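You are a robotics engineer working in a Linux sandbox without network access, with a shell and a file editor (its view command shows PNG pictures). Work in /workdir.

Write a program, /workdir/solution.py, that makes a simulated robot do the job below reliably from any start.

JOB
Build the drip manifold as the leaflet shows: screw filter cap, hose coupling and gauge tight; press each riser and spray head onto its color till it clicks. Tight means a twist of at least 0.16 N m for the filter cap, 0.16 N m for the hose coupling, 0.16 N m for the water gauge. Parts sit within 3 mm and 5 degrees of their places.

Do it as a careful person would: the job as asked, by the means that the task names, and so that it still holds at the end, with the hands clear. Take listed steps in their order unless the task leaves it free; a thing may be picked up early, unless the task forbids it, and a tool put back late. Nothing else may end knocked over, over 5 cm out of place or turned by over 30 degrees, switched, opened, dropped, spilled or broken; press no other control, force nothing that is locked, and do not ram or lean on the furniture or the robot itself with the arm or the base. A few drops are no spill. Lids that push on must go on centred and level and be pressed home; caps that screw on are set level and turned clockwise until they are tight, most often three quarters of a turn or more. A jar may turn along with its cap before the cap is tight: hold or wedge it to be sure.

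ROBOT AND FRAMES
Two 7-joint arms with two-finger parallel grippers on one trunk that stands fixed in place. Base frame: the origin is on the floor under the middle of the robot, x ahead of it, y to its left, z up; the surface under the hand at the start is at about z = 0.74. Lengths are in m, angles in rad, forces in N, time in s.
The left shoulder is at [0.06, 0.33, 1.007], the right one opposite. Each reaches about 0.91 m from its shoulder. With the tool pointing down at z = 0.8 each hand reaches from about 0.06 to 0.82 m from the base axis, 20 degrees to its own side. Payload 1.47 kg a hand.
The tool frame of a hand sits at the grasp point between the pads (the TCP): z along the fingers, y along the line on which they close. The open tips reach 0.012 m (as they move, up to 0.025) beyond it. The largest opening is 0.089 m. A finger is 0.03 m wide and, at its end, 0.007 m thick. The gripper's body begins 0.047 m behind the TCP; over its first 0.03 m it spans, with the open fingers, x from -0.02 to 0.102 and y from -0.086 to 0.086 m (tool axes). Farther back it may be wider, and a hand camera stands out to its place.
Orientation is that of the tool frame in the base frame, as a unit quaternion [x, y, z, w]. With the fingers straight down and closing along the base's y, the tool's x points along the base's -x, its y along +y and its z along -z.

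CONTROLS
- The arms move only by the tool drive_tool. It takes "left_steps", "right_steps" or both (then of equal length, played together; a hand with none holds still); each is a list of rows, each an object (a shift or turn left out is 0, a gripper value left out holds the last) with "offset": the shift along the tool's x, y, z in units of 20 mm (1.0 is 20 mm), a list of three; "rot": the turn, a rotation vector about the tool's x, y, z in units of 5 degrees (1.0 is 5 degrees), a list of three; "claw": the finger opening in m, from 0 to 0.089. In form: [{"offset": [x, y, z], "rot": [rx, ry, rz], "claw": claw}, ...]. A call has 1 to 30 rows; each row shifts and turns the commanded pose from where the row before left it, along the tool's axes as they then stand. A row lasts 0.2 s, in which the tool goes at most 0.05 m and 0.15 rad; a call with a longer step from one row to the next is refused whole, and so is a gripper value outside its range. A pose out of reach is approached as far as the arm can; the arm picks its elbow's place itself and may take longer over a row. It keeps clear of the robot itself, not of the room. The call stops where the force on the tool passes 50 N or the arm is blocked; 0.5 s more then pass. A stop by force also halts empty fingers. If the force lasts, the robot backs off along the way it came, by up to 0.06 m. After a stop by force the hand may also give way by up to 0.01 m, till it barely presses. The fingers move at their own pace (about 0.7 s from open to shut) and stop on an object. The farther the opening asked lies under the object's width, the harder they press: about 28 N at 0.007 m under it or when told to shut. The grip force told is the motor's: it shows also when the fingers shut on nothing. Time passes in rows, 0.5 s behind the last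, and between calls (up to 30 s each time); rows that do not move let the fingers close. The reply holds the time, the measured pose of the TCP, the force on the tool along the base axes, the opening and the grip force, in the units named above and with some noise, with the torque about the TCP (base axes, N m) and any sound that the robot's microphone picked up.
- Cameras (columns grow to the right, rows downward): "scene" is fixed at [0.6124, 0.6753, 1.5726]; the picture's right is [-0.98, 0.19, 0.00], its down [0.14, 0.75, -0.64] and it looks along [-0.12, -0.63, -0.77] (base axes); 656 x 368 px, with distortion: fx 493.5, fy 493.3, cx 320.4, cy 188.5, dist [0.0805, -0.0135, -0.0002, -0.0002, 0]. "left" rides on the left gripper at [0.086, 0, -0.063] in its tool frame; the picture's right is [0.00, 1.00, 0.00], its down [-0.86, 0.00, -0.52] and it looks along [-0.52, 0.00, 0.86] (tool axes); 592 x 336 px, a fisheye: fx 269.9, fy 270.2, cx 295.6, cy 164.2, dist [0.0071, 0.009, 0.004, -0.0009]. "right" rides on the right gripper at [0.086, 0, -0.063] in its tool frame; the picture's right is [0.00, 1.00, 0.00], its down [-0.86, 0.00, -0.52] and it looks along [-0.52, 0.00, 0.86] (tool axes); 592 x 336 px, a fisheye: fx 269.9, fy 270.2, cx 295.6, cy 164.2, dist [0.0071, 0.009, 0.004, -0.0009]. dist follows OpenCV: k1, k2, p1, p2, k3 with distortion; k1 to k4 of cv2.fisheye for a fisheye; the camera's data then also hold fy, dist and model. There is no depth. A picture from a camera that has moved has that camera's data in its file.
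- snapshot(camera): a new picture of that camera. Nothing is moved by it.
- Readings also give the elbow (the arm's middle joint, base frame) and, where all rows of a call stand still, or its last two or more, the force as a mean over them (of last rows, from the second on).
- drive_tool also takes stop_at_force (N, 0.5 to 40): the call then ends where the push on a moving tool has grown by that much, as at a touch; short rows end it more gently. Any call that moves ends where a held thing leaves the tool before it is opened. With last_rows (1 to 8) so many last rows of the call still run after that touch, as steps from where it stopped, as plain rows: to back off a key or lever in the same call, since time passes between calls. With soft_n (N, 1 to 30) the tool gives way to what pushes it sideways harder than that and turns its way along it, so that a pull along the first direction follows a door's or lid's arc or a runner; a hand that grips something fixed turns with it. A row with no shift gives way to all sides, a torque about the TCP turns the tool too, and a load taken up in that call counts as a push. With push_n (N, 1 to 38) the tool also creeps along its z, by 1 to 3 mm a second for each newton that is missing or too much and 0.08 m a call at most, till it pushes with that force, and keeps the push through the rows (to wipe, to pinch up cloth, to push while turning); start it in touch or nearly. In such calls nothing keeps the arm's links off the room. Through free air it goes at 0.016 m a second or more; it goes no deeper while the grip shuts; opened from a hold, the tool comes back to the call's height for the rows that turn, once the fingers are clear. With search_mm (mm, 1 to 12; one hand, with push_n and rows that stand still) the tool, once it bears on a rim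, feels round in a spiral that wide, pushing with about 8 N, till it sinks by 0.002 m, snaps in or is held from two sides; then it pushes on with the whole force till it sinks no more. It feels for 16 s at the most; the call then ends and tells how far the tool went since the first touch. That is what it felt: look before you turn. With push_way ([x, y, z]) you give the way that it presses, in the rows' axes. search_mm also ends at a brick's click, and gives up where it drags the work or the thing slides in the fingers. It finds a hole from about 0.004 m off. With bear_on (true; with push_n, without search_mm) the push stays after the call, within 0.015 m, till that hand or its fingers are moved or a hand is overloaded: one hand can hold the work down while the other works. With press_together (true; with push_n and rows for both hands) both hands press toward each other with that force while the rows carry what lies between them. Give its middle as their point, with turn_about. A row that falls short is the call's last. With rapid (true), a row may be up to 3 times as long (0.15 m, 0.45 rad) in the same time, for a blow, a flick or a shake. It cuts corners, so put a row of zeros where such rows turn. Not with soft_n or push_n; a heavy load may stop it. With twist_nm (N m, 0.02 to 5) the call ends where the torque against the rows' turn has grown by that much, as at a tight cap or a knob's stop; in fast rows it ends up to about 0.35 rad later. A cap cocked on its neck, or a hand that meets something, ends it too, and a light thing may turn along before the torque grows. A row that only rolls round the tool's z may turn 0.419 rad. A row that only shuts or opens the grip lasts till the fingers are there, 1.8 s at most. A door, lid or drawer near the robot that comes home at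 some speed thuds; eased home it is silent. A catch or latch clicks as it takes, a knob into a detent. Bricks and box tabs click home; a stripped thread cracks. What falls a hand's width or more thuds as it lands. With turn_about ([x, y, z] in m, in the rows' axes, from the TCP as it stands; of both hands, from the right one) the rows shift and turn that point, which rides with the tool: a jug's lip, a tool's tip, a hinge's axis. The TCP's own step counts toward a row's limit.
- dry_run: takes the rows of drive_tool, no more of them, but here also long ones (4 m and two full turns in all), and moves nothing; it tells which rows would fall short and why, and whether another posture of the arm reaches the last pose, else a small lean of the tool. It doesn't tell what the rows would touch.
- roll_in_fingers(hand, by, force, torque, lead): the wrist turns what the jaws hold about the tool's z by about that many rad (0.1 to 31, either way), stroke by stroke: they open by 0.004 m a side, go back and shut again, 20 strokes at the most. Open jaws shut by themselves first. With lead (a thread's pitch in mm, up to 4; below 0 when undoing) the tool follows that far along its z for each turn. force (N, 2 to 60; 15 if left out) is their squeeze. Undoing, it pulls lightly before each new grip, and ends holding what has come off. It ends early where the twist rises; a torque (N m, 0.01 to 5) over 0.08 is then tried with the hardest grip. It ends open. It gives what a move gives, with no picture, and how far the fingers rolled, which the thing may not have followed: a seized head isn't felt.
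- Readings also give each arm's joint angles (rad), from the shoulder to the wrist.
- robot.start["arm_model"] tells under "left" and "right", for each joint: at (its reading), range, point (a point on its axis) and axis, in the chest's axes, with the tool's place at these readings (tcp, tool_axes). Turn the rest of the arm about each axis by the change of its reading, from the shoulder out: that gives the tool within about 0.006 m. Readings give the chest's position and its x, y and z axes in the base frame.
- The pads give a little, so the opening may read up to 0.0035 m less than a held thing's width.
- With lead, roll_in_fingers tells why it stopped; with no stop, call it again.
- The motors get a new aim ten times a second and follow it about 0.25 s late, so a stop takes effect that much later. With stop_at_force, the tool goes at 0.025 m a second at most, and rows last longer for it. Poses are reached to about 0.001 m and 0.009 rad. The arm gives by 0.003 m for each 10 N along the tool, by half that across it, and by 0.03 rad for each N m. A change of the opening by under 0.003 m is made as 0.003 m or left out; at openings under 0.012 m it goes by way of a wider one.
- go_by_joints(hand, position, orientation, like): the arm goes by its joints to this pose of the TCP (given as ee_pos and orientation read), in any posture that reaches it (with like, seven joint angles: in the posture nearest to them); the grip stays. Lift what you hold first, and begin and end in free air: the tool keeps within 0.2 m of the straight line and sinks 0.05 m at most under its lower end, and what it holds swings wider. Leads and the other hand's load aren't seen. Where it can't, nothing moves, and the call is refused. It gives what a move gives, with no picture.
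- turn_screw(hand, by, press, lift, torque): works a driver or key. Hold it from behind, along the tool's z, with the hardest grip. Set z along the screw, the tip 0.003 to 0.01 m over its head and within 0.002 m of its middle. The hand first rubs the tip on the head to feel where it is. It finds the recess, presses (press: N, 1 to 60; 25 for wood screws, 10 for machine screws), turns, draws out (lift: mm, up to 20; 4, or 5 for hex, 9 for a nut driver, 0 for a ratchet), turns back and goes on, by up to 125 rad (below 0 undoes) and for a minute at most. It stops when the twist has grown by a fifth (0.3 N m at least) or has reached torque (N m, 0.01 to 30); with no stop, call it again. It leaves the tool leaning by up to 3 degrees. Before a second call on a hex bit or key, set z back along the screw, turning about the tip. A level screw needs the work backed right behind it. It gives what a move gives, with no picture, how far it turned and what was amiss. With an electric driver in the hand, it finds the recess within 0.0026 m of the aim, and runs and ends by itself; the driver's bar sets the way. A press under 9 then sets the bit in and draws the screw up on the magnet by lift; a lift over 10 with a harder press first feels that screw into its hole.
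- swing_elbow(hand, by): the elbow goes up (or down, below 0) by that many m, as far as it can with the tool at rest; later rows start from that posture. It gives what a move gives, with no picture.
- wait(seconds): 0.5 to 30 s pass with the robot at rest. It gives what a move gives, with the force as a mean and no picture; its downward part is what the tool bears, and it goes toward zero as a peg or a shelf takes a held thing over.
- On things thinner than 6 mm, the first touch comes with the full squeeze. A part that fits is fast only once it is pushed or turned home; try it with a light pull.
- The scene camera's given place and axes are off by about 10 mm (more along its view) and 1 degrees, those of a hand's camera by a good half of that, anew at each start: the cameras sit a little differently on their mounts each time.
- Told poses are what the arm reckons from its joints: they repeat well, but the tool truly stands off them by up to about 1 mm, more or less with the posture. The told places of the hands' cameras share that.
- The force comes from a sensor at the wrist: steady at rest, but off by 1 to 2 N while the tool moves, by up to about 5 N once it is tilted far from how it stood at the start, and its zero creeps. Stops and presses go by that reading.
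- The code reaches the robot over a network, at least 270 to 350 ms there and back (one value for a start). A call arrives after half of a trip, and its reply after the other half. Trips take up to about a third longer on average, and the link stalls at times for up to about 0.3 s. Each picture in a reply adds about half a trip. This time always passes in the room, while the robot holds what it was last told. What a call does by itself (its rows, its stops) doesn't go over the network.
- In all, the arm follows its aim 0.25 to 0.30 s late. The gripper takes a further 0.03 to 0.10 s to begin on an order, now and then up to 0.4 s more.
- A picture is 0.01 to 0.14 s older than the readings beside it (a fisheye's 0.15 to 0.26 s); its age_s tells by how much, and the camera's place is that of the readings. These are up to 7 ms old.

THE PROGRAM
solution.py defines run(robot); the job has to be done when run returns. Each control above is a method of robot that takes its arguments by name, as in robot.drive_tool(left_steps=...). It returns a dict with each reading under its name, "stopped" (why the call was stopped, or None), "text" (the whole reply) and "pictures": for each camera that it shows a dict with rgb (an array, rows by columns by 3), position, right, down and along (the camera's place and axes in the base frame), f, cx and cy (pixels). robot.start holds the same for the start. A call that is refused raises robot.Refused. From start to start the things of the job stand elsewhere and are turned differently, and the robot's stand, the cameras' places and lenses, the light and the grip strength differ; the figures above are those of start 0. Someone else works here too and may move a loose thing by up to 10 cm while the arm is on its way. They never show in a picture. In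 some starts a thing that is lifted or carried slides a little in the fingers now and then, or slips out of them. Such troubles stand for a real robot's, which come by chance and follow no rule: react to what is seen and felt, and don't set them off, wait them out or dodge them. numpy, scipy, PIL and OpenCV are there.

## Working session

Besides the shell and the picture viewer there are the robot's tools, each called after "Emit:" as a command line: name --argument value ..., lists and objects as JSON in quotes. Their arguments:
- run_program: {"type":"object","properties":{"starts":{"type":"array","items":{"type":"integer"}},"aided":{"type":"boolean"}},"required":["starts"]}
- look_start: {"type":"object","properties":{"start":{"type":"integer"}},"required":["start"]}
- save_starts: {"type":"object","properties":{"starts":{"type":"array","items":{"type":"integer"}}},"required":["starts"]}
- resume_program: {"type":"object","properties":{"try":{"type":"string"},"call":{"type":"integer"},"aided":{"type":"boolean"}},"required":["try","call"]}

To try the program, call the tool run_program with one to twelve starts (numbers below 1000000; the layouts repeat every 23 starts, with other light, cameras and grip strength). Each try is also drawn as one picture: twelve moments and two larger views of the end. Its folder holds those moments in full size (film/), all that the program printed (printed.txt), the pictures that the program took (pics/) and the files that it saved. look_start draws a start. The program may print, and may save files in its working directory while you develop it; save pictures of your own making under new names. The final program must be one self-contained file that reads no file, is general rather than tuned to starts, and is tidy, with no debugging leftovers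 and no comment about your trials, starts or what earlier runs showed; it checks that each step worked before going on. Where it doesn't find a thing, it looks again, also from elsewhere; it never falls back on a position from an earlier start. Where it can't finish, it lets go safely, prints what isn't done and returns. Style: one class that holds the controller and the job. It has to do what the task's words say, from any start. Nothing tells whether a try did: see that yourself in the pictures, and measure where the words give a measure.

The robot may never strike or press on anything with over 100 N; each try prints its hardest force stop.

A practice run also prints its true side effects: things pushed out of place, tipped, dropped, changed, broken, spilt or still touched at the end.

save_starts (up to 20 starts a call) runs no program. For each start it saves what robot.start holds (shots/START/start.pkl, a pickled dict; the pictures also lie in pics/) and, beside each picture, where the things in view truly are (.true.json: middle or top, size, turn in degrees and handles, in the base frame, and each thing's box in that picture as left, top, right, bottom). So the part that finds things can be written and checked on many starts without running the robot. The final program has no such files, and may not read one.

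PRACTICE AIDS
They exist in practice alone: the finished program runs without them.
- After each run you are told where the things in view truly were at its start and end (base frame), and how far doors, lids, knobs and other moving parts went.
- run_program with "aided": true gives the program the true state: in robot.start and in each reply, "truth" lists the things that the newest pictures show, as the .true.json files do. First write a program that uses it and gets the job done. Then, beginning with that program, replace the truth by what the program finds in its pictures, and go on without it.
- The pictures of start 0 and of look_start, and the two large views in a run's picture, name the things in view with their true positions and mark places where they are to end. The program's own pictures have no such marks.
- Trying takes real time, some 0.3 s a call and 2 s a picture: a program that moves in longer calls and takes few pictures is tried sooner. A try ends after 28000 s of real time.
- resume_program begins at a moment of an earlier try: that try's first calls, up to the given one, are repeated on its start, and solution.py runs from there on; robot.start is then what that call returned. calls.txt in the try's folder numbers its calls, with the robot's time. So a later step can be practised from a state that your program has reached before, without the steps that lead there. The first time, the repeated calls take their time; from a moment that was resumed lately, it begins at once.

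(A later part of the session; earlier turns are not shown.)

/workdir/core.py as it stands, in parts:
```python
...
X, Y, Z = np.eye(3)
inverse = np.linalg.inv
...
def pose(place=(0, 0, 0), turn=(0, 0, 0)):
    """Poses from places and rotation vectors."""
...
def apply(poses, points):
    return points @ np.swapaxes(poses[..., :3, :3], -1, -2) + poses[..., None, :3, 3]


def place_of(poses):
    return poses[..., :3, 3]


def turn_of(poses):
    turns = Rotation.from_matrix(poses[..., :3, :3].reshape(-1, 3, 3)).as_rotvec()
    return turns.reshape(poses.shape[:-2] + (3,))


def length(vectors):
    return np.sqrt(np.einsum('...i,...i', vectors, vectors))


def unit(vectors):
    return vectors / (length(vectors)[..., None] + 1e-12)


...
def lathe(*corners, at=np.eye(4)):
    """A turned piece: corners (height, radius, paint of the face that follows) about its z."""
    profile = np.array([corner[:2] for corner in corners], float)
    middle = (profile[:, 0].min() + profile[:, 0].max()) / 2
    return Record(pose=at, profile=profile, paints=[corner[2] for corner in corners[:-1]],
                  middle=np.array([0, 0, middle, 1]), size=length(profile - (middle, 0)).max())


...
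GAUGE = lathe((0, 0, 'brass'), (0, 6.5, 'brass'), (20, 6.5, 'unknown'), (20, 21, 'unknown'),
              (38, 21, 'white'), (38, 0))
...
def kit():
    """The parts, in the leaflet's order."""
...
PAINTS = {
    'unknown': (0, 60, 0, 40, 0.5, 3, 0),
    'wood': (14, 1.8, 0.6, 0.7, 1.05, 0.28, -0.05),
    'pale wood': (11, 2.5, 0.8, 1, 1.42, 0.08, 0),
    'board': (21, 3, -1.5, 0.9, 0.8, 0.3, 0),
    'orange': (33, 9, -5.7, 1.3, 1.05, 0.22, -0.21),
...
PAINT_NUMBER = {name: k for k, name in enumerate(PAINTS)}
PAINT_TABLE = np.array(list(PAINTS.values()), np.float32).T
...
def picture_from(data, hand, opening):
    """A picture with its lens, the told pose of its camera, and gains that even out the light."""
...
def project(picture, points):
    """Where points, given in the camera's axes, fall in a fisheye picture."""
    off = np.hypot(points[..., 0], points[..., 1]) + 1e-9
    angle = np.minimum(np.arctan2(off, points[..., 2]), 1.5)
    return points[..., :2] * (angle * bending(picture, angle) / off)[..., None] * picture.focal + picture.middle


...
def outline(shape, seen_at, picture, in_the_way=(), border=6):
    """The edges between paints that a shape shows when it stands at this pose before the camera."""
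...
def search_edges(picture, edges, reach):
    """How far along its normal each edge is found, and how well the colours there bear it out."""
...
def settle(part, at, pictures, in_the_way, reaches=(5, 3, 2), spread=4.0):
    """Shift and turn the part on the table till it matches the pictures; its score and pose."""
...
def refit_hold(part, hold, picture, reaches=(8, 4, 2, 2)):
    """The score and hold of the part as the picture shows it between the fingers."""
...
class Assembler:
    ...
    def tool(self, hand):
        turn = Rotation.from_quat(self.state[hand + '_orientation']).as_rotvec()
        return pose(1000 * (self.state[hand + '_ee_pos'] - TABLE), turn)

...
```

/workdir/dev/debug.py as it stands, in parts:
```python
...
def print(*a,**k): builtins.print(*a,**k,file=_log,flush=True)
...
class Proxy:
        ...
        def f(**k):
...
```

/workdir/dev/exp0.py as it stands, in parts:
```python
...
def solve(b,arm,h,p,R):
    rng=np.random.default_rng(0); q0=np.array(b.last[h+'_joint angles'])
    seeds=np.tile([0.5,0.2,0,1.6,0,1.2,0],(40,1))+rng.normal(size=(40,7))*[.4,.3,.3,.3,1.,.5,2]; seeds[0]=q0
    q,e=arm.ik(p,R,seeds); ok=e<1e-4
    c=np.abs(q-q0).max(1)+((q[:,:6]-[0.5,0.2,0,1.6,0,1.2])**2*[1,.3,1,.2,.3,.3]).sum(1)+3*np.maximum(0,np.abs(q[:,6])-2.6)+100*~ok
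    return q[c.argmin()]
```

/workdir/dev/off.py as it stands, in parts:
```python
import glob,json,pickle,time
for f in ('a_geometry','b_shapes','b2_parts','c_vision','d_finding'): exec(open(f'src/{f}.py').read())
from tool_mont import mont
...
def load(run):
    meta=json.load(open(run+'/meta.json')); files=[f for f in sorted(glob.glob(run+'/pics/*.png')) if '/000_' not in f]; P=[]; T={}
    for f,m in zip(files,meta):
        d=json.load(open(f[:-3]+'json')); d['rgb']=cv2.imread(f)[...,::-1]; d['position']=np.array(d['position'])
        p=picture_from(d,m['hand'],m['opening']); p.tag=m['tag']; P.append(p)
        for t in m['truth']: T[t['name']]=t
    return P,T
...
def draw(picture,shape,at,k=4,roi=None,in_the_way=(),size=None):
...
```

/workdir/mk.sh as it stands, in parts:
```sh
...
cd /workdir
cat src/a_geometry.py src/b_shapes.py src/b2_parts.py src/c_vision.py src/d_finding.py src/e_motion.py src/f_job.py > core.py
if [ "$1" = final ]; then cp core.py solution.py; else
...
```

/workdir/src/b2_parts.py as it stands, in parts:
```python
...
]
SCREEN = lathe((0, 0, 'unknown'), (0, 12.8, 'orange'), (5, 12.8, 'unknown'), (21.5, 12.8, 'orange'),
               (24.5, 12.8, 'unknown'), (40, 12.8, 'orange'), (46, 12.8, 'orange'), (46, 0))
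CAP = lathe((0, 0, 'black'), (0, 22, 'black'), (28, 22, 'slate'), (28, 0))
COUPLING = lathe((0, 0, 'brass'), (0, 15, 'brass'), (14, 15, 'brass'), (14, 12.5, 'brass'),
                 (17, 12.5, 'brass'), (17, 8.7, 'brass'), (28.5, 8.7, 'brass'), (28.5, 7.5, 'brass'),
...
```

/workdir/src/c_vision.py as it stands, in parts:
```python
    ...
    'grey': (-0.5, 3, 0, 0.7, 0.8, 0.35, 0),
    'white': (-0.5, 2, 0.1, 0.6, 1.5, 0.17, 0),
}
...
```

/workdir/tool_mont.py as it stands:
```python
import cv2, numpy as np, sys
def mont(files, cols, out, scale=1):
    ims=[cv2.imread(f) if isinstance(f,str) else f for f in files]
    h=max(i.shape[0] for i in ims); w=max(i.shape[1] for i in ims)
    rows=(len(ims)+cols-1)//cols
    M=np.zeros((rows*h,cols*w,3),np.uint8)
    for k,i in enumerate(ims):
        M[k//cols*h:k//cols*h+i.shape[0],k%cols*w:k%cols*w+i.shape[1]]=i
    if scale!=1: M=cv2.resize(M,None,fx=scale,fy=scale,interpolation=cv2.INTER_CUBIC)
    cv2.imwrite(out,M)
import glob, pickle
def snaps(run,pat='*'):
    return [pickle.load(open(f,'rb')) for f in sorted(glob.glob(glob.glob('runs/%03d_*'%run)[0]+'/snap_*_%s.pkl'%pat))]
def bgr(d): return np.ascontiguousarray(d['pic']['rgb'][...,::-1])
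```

```bash
cd /workdir && cut -c1-170 runs/019_start13/log.txt | sed -n 176,300p | grep -v refit_hold | head -90; ls runs/019_start13/pics | tr '\n' ' '
```

```text
== water gauge loose call 187 t 360.7 cpu 3
   pick left slant 0 direct True clutter True z [ 0. -0. -1.] [-0.64  0.59  0.65  1.72 -0.42  0.98 -0.31]
188 l 2  t 362.9 [636.5 384.9 109.2] F [ 0.1 -0.6  0. ] T [0.08 0.   0.01] w 53.2 q -0.328 
189 l 1  t 364.0 [636.5 385.  109.1] F [ 0.  -0.7  0. ] T [0.08 0.   0.01] w 53.2 q -0.328 
190 snapshot left TRUE man [605.   3.] -90.0 TRUE part [637. 386.  19.] 133.0 0
      confirm 0.47 [635.55 385.76  19.  ] moved [-0.88  1.4  -0.  ] axis [0. 0. 1.] 1.0
191 l 6 {'stop_at_force': 5} t 367.3 [635.2 384.8  68.6] F [ 0.  -0.6  0. ] T [0.08 0.01 0.01] w 53.2 q -0.269 
192 snapshot left TRUE man [605.   3.] -90.0 TRUE part [637. 386.  19.] 133.0 0
      confirm 0.16 [636.05 386.85  19.  ] moved [ 0.49  1.09 -0.  ] axis [0. 0. 1.] 1.0
      search water gauge 0.44 (array([636.59, 474.54,  19.  ]), array([0., 0., 1.]))
Setback: the water gauge is not where it was.
== water gauge lost call 192 t 367.3 cpu 3
194 l 16  t 372.6 [637.5 391.  230.9] F [ 0.1 -0.6  0.3] T [0.07 0.   0.02] w 53.2 q [-0.85  0.7   1.03  1.36 -0.42  1.46 -1.94] 
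195 snapshot left TRUE man [605.   3.] -90.0 TRUE part [637. 386.  19.] 133.0 0
      search water gauge 0.75 (array([638.32, 386.76,  19.  ]), array([0., 0., 1.]))
== water gauge loose call 195 t 372.6 cpu 3
   pick left slant 0 direct True clutter True z [ 0. -0. -1.] [-0.4   0.52  0.36  1.72 -0.22  0.94 -1.4 ]
197 l 7  t 376.2 [638.  387.3 108.8] F [ 0.1 -0.7 -0.3] T [0.08 0.   0.02] w 53.2 q -1.196 
198 l 1  t 377.3 [638.3 387.1 109.2] F [ 0.2 -0.7 -0.1] T [0.08 0.02 0.02] w 53.2 q -1.197 
199 snapshot left TRUE man [605.   3.] -90.0 TRUE part [637. 386.  19.] 133.0 0
      confirm 0.50 [637.15 388.02  19.  ] moved [-1.17  1.26 -0.  ] axis [0. 0. 1.] 1.0
200 l 6 {'stop_at_force': 5} t 380.7 [636.3 388.9  68.9] F [ 0.  -0.4  0. ] T [ 0.06 -0.01  0.01] w 53.2 q -1.148 
201 snapshot left TRUE man [605.   3.] -90.0 TRUE part [637. 386.  19.] 133.0 0
      confirm 0.48 [636.11 387.27  19.  ] moved [-1.04 -0.75 -0.  ] axis [0. 0. 1.] 1.0
202 l 4 {'stop_at_force': 5} t 383.4 [635.  387.5  43.7] F [-0.2 -0.6  0. ] T [ 0.07 -0.03  0.01] w 53.2 q -1.107 
203 l 1  t 385.2 [635.2 387.6  44.2] F [-0.1 -0.6  0. ] T [ 0.07 -0.02  0.01] w 41.7 q -1.108 
204 snapshot left TRUE man [605.   3.] -90.0 TRUE part [636. 386.  19.] 134.0 2
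205 l 4  t 387.5 [635.1 387.6  99.2] F [ 0.  -0.7 -0.6] T [0.08 0.   0.01] w 41.7 q -1.14 
== water gauge held call 205 t 387.5 cpu 3
207 l 14  t 391.8 [603.7  16.8 133.2] F [ 0.  -0.4 -0.6] T [0.06 0.01 0.03] w 41.2 q [ 0.01  0.75  0.73  1.43 -0.52  1.15  0.02] 
208 snapshot left TRUE man [605.   3.] -90.0 TRUE part [606.  15. 106.] 169.0 0
      refit_manifold 0.67 [0.15 0.48 0.   0.36] at [605.44   2.09] -89.85
209 l 4  t 394.3 [605.   18.2 111.1] F [ 0.  -0.6 -0.6] T [ 0.06 -0.01  0.02] w 41.2 q 0.03 
210 snapshot left TRUE man [605.   3.] -90.0 TRUE part [607.  17.  83.] 169.0 0
      refit_manifold 0.66 [-0.3   0.14 -0.   -0.43] at [605.58   2.39] -90.28
211 l 2  t 396.3 [604.1  17.5 111.1] F [ 0.1 -0.5 -0.6] T [0.06 0.02 0.02] w 41.2 q 0.031 
212 l 6 {'push_n': 4.4} t 398.4 [603.7  18.2 106.8] F [0.3 0.  0.4] T [ 0.07 -0.02  0.05] w 41.2 q 0.035 
      foot [-0.84 -1.86 -0.96] tilt 0.1
213 l 2  t 399.7 [603.3  18.4 115.4] F [ 0.  -0.3 -1.1] T [0.04 0.   0.02] w 41.2 q 0.028 
214 snapshot left TRUE man [605.   3.] -91.0 TRUE part [605.  17.  88.] 169.0 0
      refit_manifold 0.67 [-0.22 -0.47 -0.   -0.27] at [605.11   2.61] -90.55
215 l 2  t 401.6 [606.2  17.3 112.2] F [ 0.2 -0.5 -0.9] T [0.05 0.03 0.01] w 41.2 q 0.028 
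216 l 6 {'push_n': 4.1} t 403.8 [606.3  17.2 110.8] F [ 1.  -0.5  3.5] T [ 0.02 -0.04  0.02] w 41.2 q 0.03 
      foot [0.46 1.39 3.04] tilt 0.2
217 l 2  t 405.1 [605.7  17.8 116.6] F [ 0.2 -0.8 -0.7] T [0.1  0.02 0.01] w 41.2 q 0.026 
218 snapshot left TRUE man [605.   3.] -91.0 TRUE part [607.  17.  88.] 169.0 0
      refit_manifold 0.66 [ 0.19  0.08 -0.   -0.02] at [605.19   2.42] -90.57
219 l 2  t 407.0 [602.3  17.4 112.5] F [ 0.1 -0.4 -0.6] T [0.04 0.   0.02] w 41.2 q 0.033 
220 l 6 {'push_n': 4.4} t 409.1 [602.9  18.3 108.7] F [-0.1  0.9  3. ] T [0.11 0.01 0.02] w 41.2 q 0.035 
      foot [-0.88 -2.08  0.95] tilt 0.2
221 l 2  t 410.4 [602.4  18.1 114.5] F [ 0.1 -0.5 -0.7] T [0.05 0.02 0.01] w 41.2 q 0.03 
222 snapshot left TRUE man [605.   3.] -91.0 TRUE part [604.  17.  86.] 169.0 0
      refit_manifold 0.68 [-0.01 -0.1  -0.   -0.03] at [605.09   2.43] -90.60
223 l 2  t 412.4 [605.1  19.1 111.3] F [ 0.1 -0.4 -0.8] T [0.04 0.02 0.02] w 41.2 q 0.021 
224 l 6 {'push_n': 4.2} t 414.6 [603.9  19.3 106.8] F [-3.1 -0.6  0.6] T [-0.09 -0.05  0.03] w 41.2 q 0.024 
      foot [-1.88 -1.47 -0.95] tilt 0.4
225 l 2  t 415.9 [604.7  20.1 115.8] F [ 0.1 -0.4 -0.7] T [0.05 0.   0.01] w 41.2 q 0.017 
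226 snapshot left TRUE man [605.   6.] -90.0 TRUE part [606.  19.  88.] 169.0 0
      refit_manifold 0.67 [-3.09  0.8  -0.    0.36] at [605.92   5.52] -90.25
227 l 2  t 417.8 [603.9  19.1 112. ] F [ 0.  -0.6 -0.8] T [ 0.07 -0.01  0.01] w 41.2 q 0.021 
228 l 6 {'push_n': 4.2} t 419.9 [603.6  20.7 109.2] F [1.1 0.5 1.9] T [ 0.1  -0.06  0.03] w 41.2 q 0.023 
      foot [-0.22 -2.29  1.45] tilt 0.1
229 l 2  t 421.2 [602.6  19.5 115.6] F [ 0.1 -0.6 -0.7] T [0.08 0.02 0.02] w 41.2 q 0.023 
230 snapshot left TRUE man [605.   6.] -90.0 TRUE part [604.  19.  88.] 169.0 0
      refit_manifold 0.69 [ 0.13  0.08 -0.   -0.05] at [606.01   5.39] -90.30
231 l 2  t 423.2 [604.7  21.8 112.5] F [ 0.  -0.5 -0.7] T [ 0.07 -0.01  0.01] w 41.2 q 0.019 
232 l 6 {'push_n': 4.3} t 425.4 [604.   21.9 106.8] F [ 0.  -1.6  2.8] T [0.11 0.06 0.02] w 41.2 q 0.021 
      foot [-1.54 -2.   -0.95] tilt 0.1
233 l 2  t 426.6 [604.1  21.4 114.3] F [-0.2 -0.7 -2. ] T [ 0.09 -0.02  0.02] w 41.2 q 0.017 
234 snapshot left TRUE man [605.   8.] -90.0 TRUE part [605.  21.  86.] 169.0 0
      refit_manifold 0.67 [-1.93 -0.52 -0.   -0.1 ] at [605.49   7.33] -90.39
235 l 2  t 428.7 [605.1  21.6 111.4] F [ 0.  -0.5 -0.6] T [0.05 0.   0.01] w 41.2 q 0.017 
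236 l 6 {'push_n': 4.4} t 430.9 [605.4  21.4 111. ] F [ 0.3 -0.2  3.7] T [ 0.04 -0.01  0.02] w 41.2 q 0.019 
      foot [0.98 0.15 3.25] tilt 0.2
237 l 2  t 432.1 [604.8  21.5 116.5] F [ 0.  -0.5 -0.8] T [0.06 0.   0.01] w 41.2 q 0.016 
238 l 3  t 433.6 [604.8  21.7 136.1] F [-0.1 -0.5 -0.6] T [ 0.06 -0.02  0.01] w 41.2 q 0.003 
Setback: the water gauge does not go onto its port.
== water gauge held call 238 t 433.6 cpu 4
240 l 5  t 436.9 [520.  -23.6 106.2] F [ 0.  -1.3 -0.5] T [0.17 0.   0.02] w 41.2 q 0.417 
241 l 3  t 438.4 [519.1 -24.2  56.1] F [-0.1 -0.6 -0.6] T [ 0.08 -0.01  0.02] w 41.2 q 0.449 
242 l 8 {'stop_at_force': 3} t 440.5 [519.9 -23.8  46.9] F [-0.3 -0.5  0.2] T [ 0.06 -0.01  0.01] w 41.2 q 0.464 ["stopped in row 6 (left hand): the force on the tool cha
243 l 1  t 442.0 [520.  -23.8  46.8] F [-0.1 -0.5  0.1] T [ 0.06 -0.03  0.01] w 53.2 q 0.456 
244 l 5  t 443.8 [519.2 -24.5 107.6] F [-0.1 -0.5  0. ] T [ 0.06 -0.02  0.01] w 53.2 q 0.414 
== water gauge loose call 244 t 443.8 cpu 5
   pick left slant 0 direct True clutter True z [ 0. -0. -1.] [ 0.08  0.6   0.69  1.71 -0.45  0.99  0.42]
245 l 2  t 445.4 [520.2 -24.2 109.2] F [-0.1 -0.5  0. ] T [ 0.05 -0.03  0.01] w 53.2 q 0.419 
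246 l 1  t 446.6 [520.1 -24.2 109.2] F [ 0.  -0.5 -0.1] T [ 0.06 -0.01  0.01] w 53.2 q 0.419 
247 snapshot left TRUE man [605.   8.] -90.0 TRUE part [522. -25.  19.] -176.0 0
      confirm 0.52 [521.4  -23.38  19.  ] moved [ 1.4   0.62 -0.  ] axis [0. 0. 1.] 1.0
248 l 6 {'stop_at_force': 5} t 449.8 [521.2 -23.   68.4] F [-0.2 -0.5 -0.1] T [ 0.05 -0.04  0.02] w 53.2 q 0.464 
078_left.json 078_left.png 080_left.json 080_left.png 087_left.json 087_left.png 092_left.json 092_left.png 095_left.json 095_left.png 098_left.json 098_left.png 103_left.json 103_left.png 105_left.json 105_left.png 115_left.json 115_left.png 160_left.json 160_left.png 162_left.json 162_left.png 165_left.json 165_left.png 171_left.json 171_left.png 173_left.json 173_left.png 182_left.json 182_left.png 224_left.json 224_left.png 227_left.json 227_left.png 229_left.json 229_left.png 232_left.json 232_left.png 236_left.json 236_left.png 239_left.json 239_left.png 242_left.json 242_left.png 246_left.json 246_left.png 248_left.json 248_left.png 252_left.json 252_left.png 257_left.json 257_left.png 261_left.json 261_left.png 265_left.json 265_left.png 269_left.json 269_left.png 274_left.json 274_left.png 288_left.json 288_left.png 290_left.json 290_left.png 295_right.json 295_right.png 299_right.json 299_right.png 302_right.json 302_right.png 305_right.json 305_right.png 309_right.json 309_right.png 311_right.json 311_right.png 314_right.json 314_right.png 318_right.json 318_right.png 320_right.json 320_right.png 324_right.json 324_right.png 328_right.json 328_right.png 330_right.json 330_right.png 333_right.json 333_right.png 337_right.json 337_right.png 339_right.json 339_right.png 342_right.json 342_right.png 347_right.json 347_right.png 349_right.json 349_right.png 352_right.json 352_right.png 
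```

```bash
cd /workdir && cat >> dev/off.py <<'E'
def rundir(n): return glob.glob('runs/%03d_*'%n)[0]
def snap(n,call):
    run=rundir(n); S=sorted(glob.glob(run+'/snap_*.pkl')); F=[f for f in sorted(glob.glob(run+'/pics/*.png'),key=lambda f:int(f.split('/')[-1].split('_')[0])) if '/000_' not in f and 'scene' not in f][-len(S):]
    k=S.index(run+'/snap_%03d.pkl'%call); m=pickle.load(open(S[k],'rb')); f=F[k]
    d=json.load(open(f[:-3]+'json')); d['rgb']=cv2.imread(f)[...,::-1]; d['position']=np.array(d['position'])
    p=picture_from(d,f.split('_')[-1][:-4],m['opening']); p.camera=m['camera']; p.meta=m; p.file=f
    return p
def bgr(p): return np.ascontiguousarray(p.rgb[...,::-1])
KIT={p.name:p for p in kit()}
E
cat > /tmp/t2.py <<'E'
exec(open('dev/off.py').read())
ims=[]
for c in (187,192,201,204):
    p=snap(19,c); ims.append(draw(p,[GAUGE],pose((637.4,386.3,0)),size=420,roi=((637,386,25),75)))
for c in (210,214):
    p=snap(19,c); ims.append(cv2.resize(bgr(p)[90:330,176:416],(420,420),interpolation=cv2.INTER_CUBIC))
mont(ims,3,'v/a.png')
E
./py /tmp/t2.py
```

```text
(no output)
```

View /workdir/v/a.png

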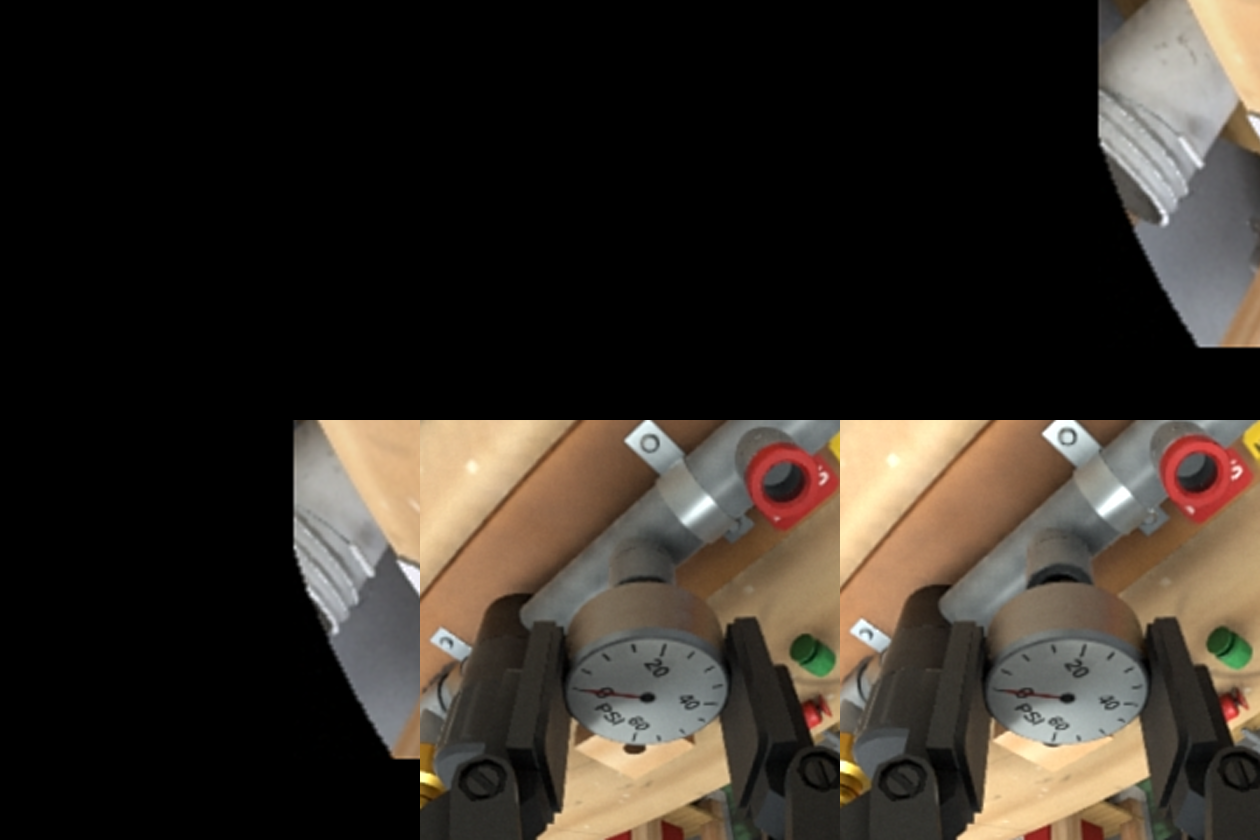

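```bash
cd /workdir && ls runs/019_start13/snap_* | wc -l; ls runs/019_start13/pics/*.png | wc -l; sed -i "s/and 'scene' not in f\]\[-len(S):\]/and 'scene' not in f]/" dev/off.py && ./py /tmp/t2.py; cat runs/019_start13/pics/078_left.json; tail -5 runs/019_start13/calls.txt
```

```text
51
51
{"position": [0.6906, 0.1082, 0.9701], "right": [0.2511, -0.9679, -0.0034], "down": [-0.8257, -0.2161, 0.521], "along": [-0.5051, -0.128, -0.8535], "f": 269.9, "cx": 295.6, "cy": 164.2, "fy": 270.2, "dist": [0.0071, 0.009, 0.004, -0.0009], "model": "fisheye", "age_s": 0.19}306 530.0 s dry_run
307 532.6 s drive_tool
308 533.1 s snapshot
309 533.9 s dry_run
310 538.5 s drive_tool
```

View /workdir/v/a.png

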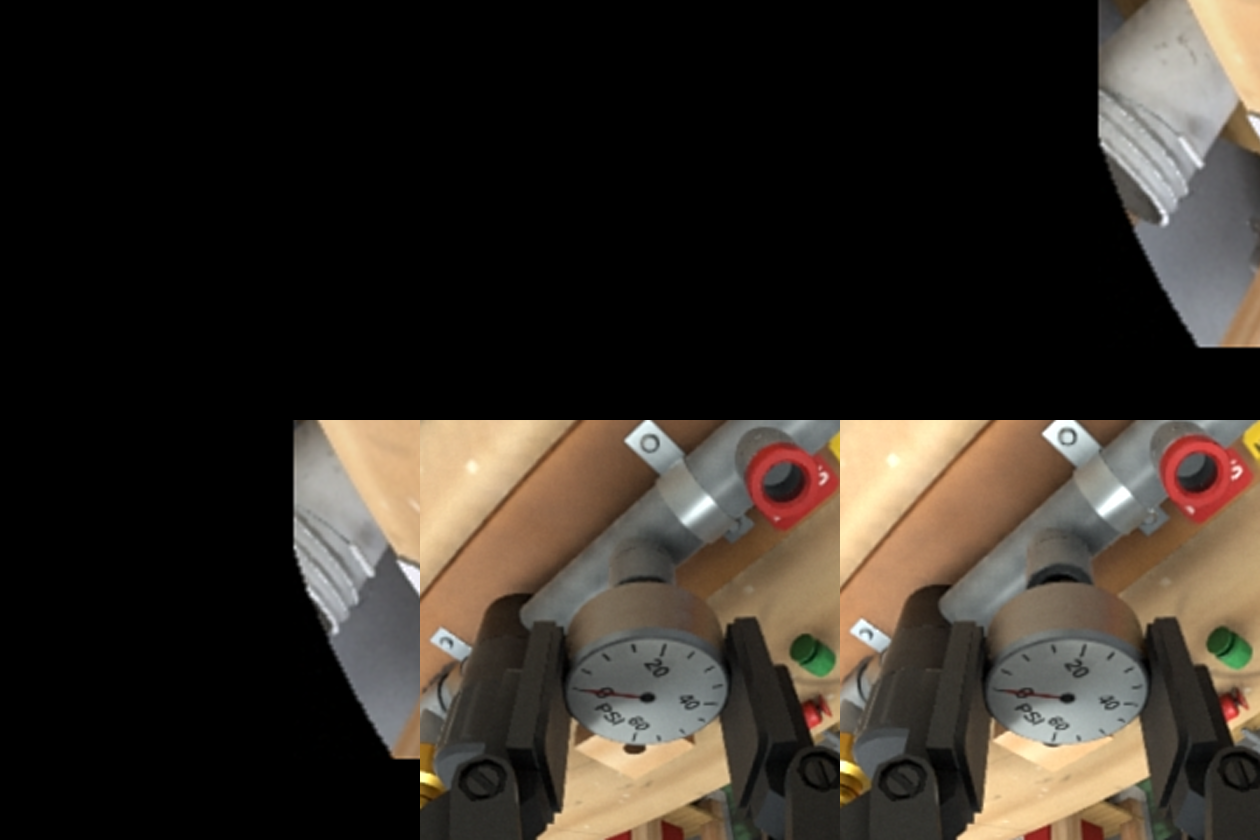

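```bash
cd /workdir && sed -i "s/roi=((637,386,25),75)/roi=((0,0,25),75)/" /tmp/t2.py && ./py /tmp/t2.py
```

```text
(no output)
```

View /workdir/v/a.png

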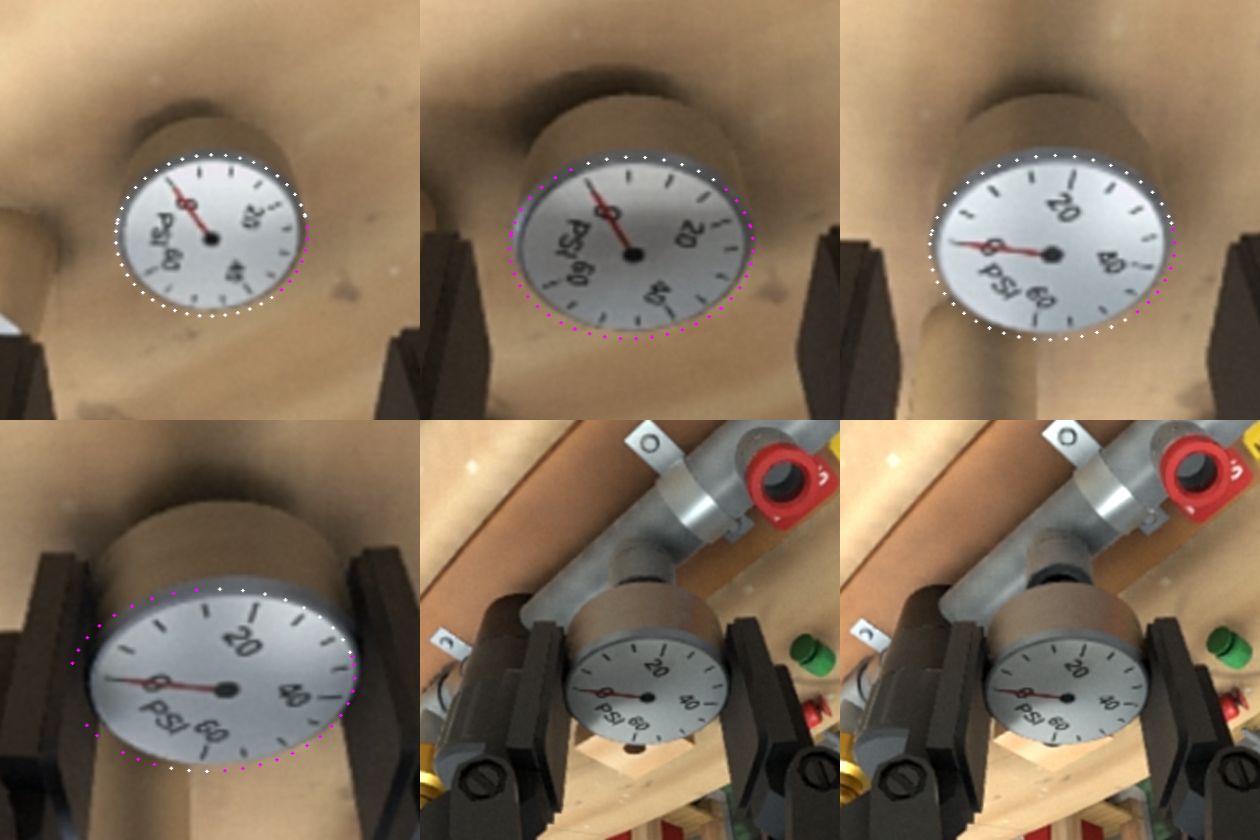

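```bash
cd /workdir && cat > /tmp/t2.py <<'E'
exec(open('dev/off.py').read())
ims=[]
for n,c,name in ((17,54,'filter screen'),(17,57,'filter screen'),(19,63,'filter screen'),(19,75,'filter cap'),(19,78,'filter cap'),(19,84,'filter cap'),(19,132,'hose coupling'),(19,135,'hose coupling'),(19,142,'hose coupling')):
    p=snap(n,c); m=p.meta; part=KIT[name]
    at=p.tool@m['held'][1] if m['held'] else m['parts'][name][1]
    ims.append(draw(p,[part.piece],at,size=420,roi=((0,0,part.top/2),70)))
mont(ims,3,'v/a.png')
E
./py /tmp/t2.py
```

```text
(no output)
```

View /workdir/v/a.png

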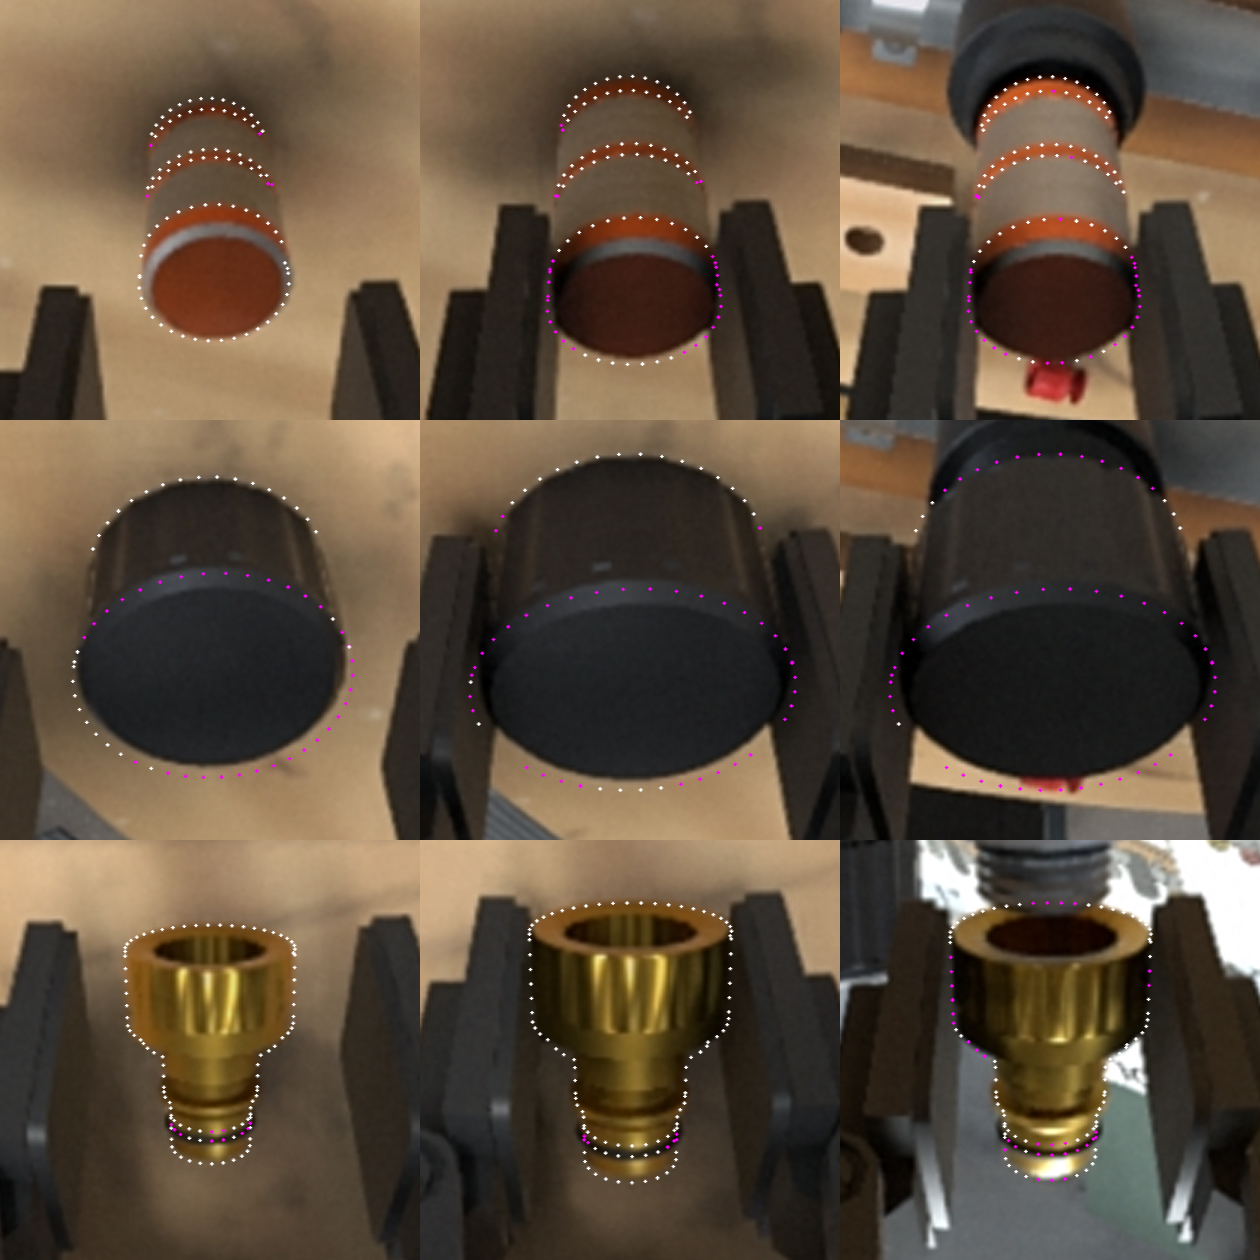

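```bash
cd /workdir && cat > dev/prof.py <<'E'
# fit lathe profile figures to close-ups: prof(make, x0, sets) ; sets=[(pictures, at)], make(x)->piece
def prof(make,x0,sig,sets,reaches=(4,3,2,2,2),held=False):
    x=np.array(x0,float); n=len(x); ats=[a for _,a in sets]; m=len(sets)
    for reach in reaches:
        J=[];R=[];W=[]
        piece=make(x); P=piece.profile
        for s,((pics,_),at) in enumerate(zip(sets,ats)):
            for p in pics:
                seen=inverse(p.camera)@at; e=outline([piece],seen,p)
                if len(e.points)<5: continue
                zr=np.stack([e.points[:,2],length(e.points[:,:2])],1); out=unit(e.points*(1,1,0))
                seg=P[1:]-P[:-1]; t=np.clip(((zr[:,None]-P[:-1])*seg).sum(2)/((seg**2).sum(1)+1e-9),0,1); d=length(zr[:,None]-P[:-1]-t[...,None]*seg); k=d.argmin(1); t=t[np.arange(len(k)),k][:,None]
                j=np.zeros((len(k),n+3*m))
                def eff(dp): return ((project(p,apply(seen,e.points+dp*.01))-e.pixels)*e.normals).sum(1)*100
                for i in range(n):
                    D=(make(x+np.eye(n)[i]*.01).profile-P)*100; dd=D[k]*(1-t)+D[k+1]*t
                    j[:,i]=eff(dd[:,:1]*Z+dd[:,1:]*out)
                for i in range(2): j[:,n+3*s+i]=eff(at[i,:3])
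                j[:,n+3*s+2]=eff(np.cross(at[2,:3],e.points-(0,0,10))/20)
                r,w=search_edges(p,e,reach); J.append(j);R.append(r);W.append(w)
        J,R,W=map(np.concatenate,(J,R,W)); left=R; pr=np.r_[1/np.array(sig,float)**2,[.01]*(3*m)]
        for sc in (reach,1,.7,.7):
            T=J.T*W/(1+(left/sc)**2); st=np.linalg.solve(T@J+np.diag(pr),T@R-pr*np.r_[x-x0,np.zeros(3*m)]); left=R-J@st
        x+=st[:n]
        for s in range(m):
            d=st[n+3*s:n+3*s+3]; c=apply(ats[s],10*Z[None])[0]; ats[s]=pose(c+(d[0],d[1],0),Z*d[2]/20)@pose(-c)@ats[s]
    print(x,'score %.2f'%((W*np.exp(-(left/1.5)**2)).sum()/len(W)),*[place_of(a)[:2] for a in ats])
    return make(x),ats
E
cat > /tmp/t3.py <<'E'
exec(open('dev/off.py').read().replace("'c_vision',","'c_vision',")); exec(open('dev/prof.py').read())
PAINTS['dial']=(-3,3,0,0.8,1.1,0.45,0); PAINT_NUMBER={name: k for k, name in enumerate(PAINTS)}; PAINT_TABLE=np.array(list(PAINTS.values()), np.float32).T
def S(n,cs,name): P=[snap(n,c) for c in cs]; return P,P[-1].meta['parts'][name][1]
ims=[]
def show(piece,ats,sets,top):
    for p in (sets[0][0][0],sets[0][0][1],sets[0][0][-1]): ims.append(draw(p,[piece],ats[0],size=330,roi=((0,0,top/2),60)))
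sets=[S(17,(52,54),'filter screen')]
r=prof(lambda x:lathe((0,0,'unknown'),(0,x[0],'orange'),(x[1],x[0],'unknown'),(x[2],x[0],'orange'),(x[3],x[0],'unknown'),(x[4],x[0],'orange'),(x[5],x[0],'unknown'),(x[7],x[6],'orange'),(x[7],0)),[12.8,5,21.5,24.5,40,44.5,11.5,46],[.5,2,2,2,2,1,1,.2],sets); show(*r,sets,46)
sets=[S(19,(73,75),'filter cap')]
r=prof(lambda x:lathe((0,0,'black'),(0,x[0],'black'),(x[1],x[0],'black'),(x[3],x[2],'black'),(x[3],0)),[21.8,26,20.3,28],[.5,1,1,.2],sets); show(*r,sets,28)
sets=[S(19,(187,190,192,199,201),'water gauge')]
r=prof(lambda x:lathe((0,0,'brass'),(0,6.5,'brass'),(20,6.5,'unknown'),(20,21,'unknown'),(x[1]-1,x[2],'dial'),(x[1],x[0],'dial'),(x[1],0)),[19.7,38,20.5],[1,1,1],sets); show(*r,sets,58)
mont(ims,3,'v/a.png')
E
./py /tmp/t3.py
```

```text
[12.9   5.99 20.86 24.57 38.93 44.33 11.49 46.06] score 0.71 [765.26 318.63]
[21.54 25.41 19.46 27.93] score 0.84 [460.9 218.5]
[18.82 38.34 19.49] score 0.67 [637.82 386.29]
```

View /workdir/v/a.png

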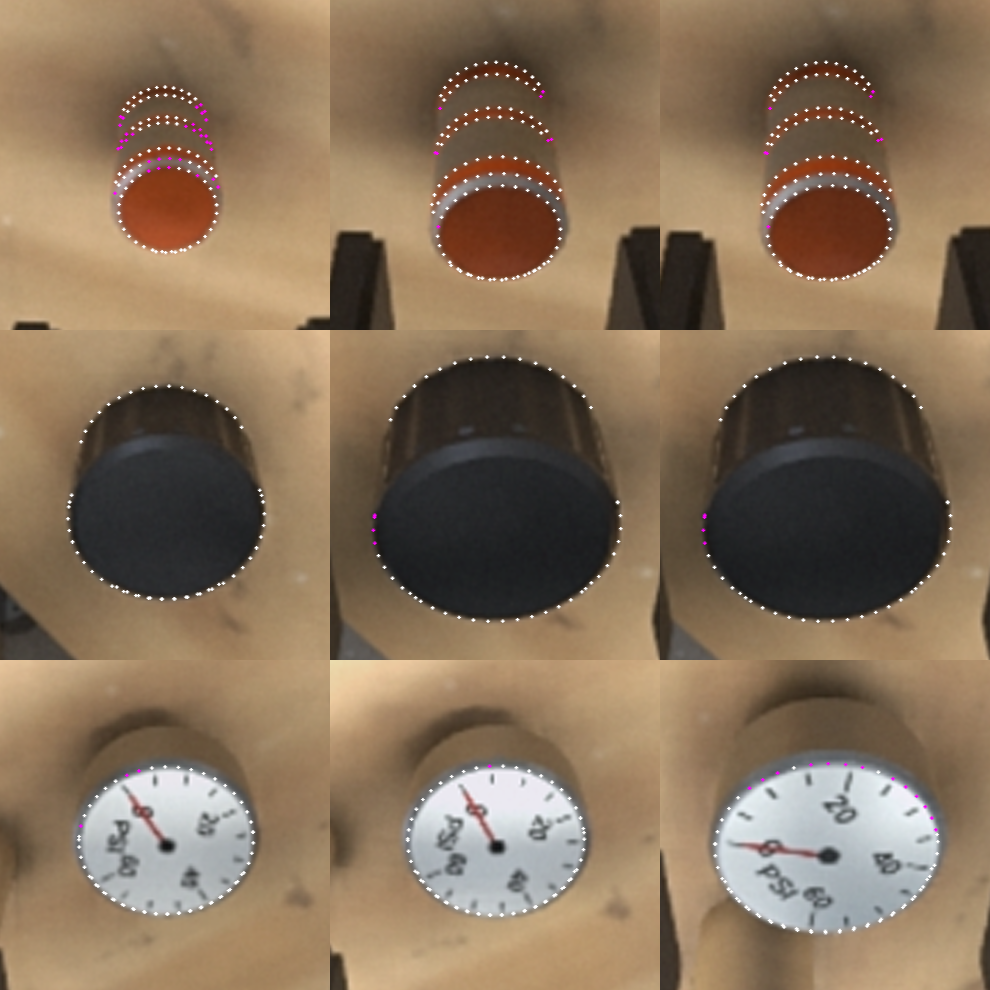

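```bash
cd /workdir && python3 - <<'E'
s=open('src/b2_parts.py').read()
a=s.index("SCREEN = lathe"); b=s.index("COUPLING = lathe")
s=s[:a]+'''SCREEN = lathe((0, 0, 'unknown'), (0, 12.9, 'orange'), (6, 12.9, 'unknown'), (21, 12.9, 'orange'),
               (24.6, 12.9, 'unknown'), (39, 12.9, 'orange'), (44.3, 12.9, 'unknown'),
               (46, 11.5, 'orange'), (46, 0))
CAP = lathe((0, 0, 'black'), (0, 21.5, 'black'), (25.4, 21.5, 'black'), (28, 19.5, 'black'), (28, 0))
'''+s[b:]
open('src/b2_parts.py','w').write(s)
s=open('src/c_vision.py').read()
s=s.replace("""    'white': (""","""    'dial': (-3, 3, 0, 0.8, 1.1, 0.45, 0),
    'white': (""")
open('src/c_vision.py','w').write(s)
E
cat > /tmp/t3.py <<'E'
exec(open('dev/off.py').read()); exec(open('dev/prof.py').read())
def S(n,cs,name): P=[snap(n,c) for c in cs]; return P,P[-1].meta['parts'][name][1]
sets=[S(19,(187,190,192,199,201),'water gauge'),S(19,(247,249),'water gauge')]
stem=((0,0,'brass'),(0,6.5,'brass'),(20,6.5,'unknown'),(20,21,'unknown'))
V={'outer':(lambda x:lathe(*stem,(x[3],x[2],'dial'),(x[1],x[0],'dial'),(x[1],x[4],'black'),(x[1],0)),[19.3,38.3,21,36.3,1.6],[1,1,.3,1,.5]),
'inner':(lambda x:lathe(*stem,(x[3],x[2],'slate'),(x[1],x[0],'dial'),(x[1],x[4],'black'),(x[1],0)),[19.3,38.3,21,36.3,1.6],[1,1,.3,1,.5]),
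'inner2':(lambda x:lathe(*stem,(x[3],x[2],'unknown'),(x[1],x[0],'dial'),(x[1],x[4],'black'),(x[1],0)),[19.3,38.3,21,36.3,1.6],[1,1,.3,1,.5])}
ims=[]
for k,(mk,x0,sg) in V.items():
    print(k); piece,ats=prof(mk,x0,sg,sets); part=KIT['water gauge']; part.piece=piece; part.paint='dial'
    for (P,_),at in zip(sets,ats):
        for p in P: s,a=settle(part,pose((1.5,-1,0))@at,[p],[],(10,5,3,2)); print('  %.2f'%s,place_of(a)[:2]-place_of(at)[:2],end='')
    print()
    p=snap(19,204); h=inverse(p.tool)@ats[0]; h[1,3]=0
    for c in (204,208,210,214,218,222,226):
        p=snap(19,c); s,l=max((refit_hold(part,pose(by*Z)@h,p) for by in (0,4,9)),key=lambda e:e[0]); print('   ',c,'%.2f'%s,place_of(l@pose(38*Z))-place_of(h@pose(38*Z)),np.degrees(turn_of(l@inverse(h)))[1].round(1))
        if c in(204,208,210): ims.append(draw(p,[piece],p.tool@l,size=330,roi=((0,0,30),70)))
mont(ims,3,'v/a.png')
E
./py /tmp/t3.py
```

```text
outer
[19.31 37.63 19.64 37.19  1.75] score 0.65 [637.77 386.34] [522.23 -24.76]
  0.73 [ 0.16 -0.06]  0.70 [-0.08 -0.08]  0.64 [-0.   -0.02]  0.70 [0.22 0.22]  0.72 [-0.11 -0.07]  0.68 [0.18 0.19]  0.74 [-0.24 -0.22]
    204 0.77 [ 1.42  0.12 -0.33] -3.6
    208 0.61 [-0.77  0.22  3.06] -0.1
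    210 0.64 [-1.54  0.34  3.87] -0.7
    214 0.64 [-1.03  0.26  3.47] -0.6
    218 0.63 [-1.46  0.29  3.54] 0.1
    222 0.63 [0.31 0.35 3.65] -4.6
    226 0.63 [-1.26  0.26  3.36] -0.4
inner
[19.23 37.8  21.09 36.51  1.73] score 0.66 [637.7  386.06] [522.28 -25.11]
  0.77 [0.06 0.09]  0.74 [-0.14  0.12]  0.71 [-0.01 -0.19]  0.68 [0.18 0.14]  0.72 [-0.1  -0.19]  0.69 [0.26 0.13]  0.73 [-0.22 -0.15]
    204 0.68 [ 1.29  0.25 -1.03] 0.0
    208 0.55 [0.16 0.34 2.78] -0.8
    210 0.55 [-0.95  0.33  3.83] -1.7
    214 0.57 [-0.49  0.29  3.22] -0.6
    218 0.56 [0.08 0.26 2.69] -0.1
    222 0.56 [-0.23  0.3   3.04] -0.5
    226 0.54 [-1.37  0.27  4.01] -1.7
inner2
[19.42 37.69 20.8  36.2   1.75] score 0.64 [637.91 386.14] [522.36 -24.88]
  0.74 [ 0.14 -0.03]  0.71 [-0.01 -0.01]  0.65 [0.06 0.07]  0.67 [0.09 0.07]  0.70 [-0.2  -0.05]  0.67 [0.23 0.13]  0.75 [-0.26 -0.14]
    204 0.75 [ 1.93  0.03 -0.53] -4.1
    208 0.60 [-0.69  0.28  3.24] -0.8
    210 0.62 [-0.91  0.33  3.49] -0.6
    214 0.64 [1.17 0.28 3.13] -5.0
    218 0.61 [-0.94  0.25  3.35] -0.5
    222 0.62 [0.31 0.37 3.96] -5.8
    226 0.61 [-0.03  0.24  4.11] -5.7
```

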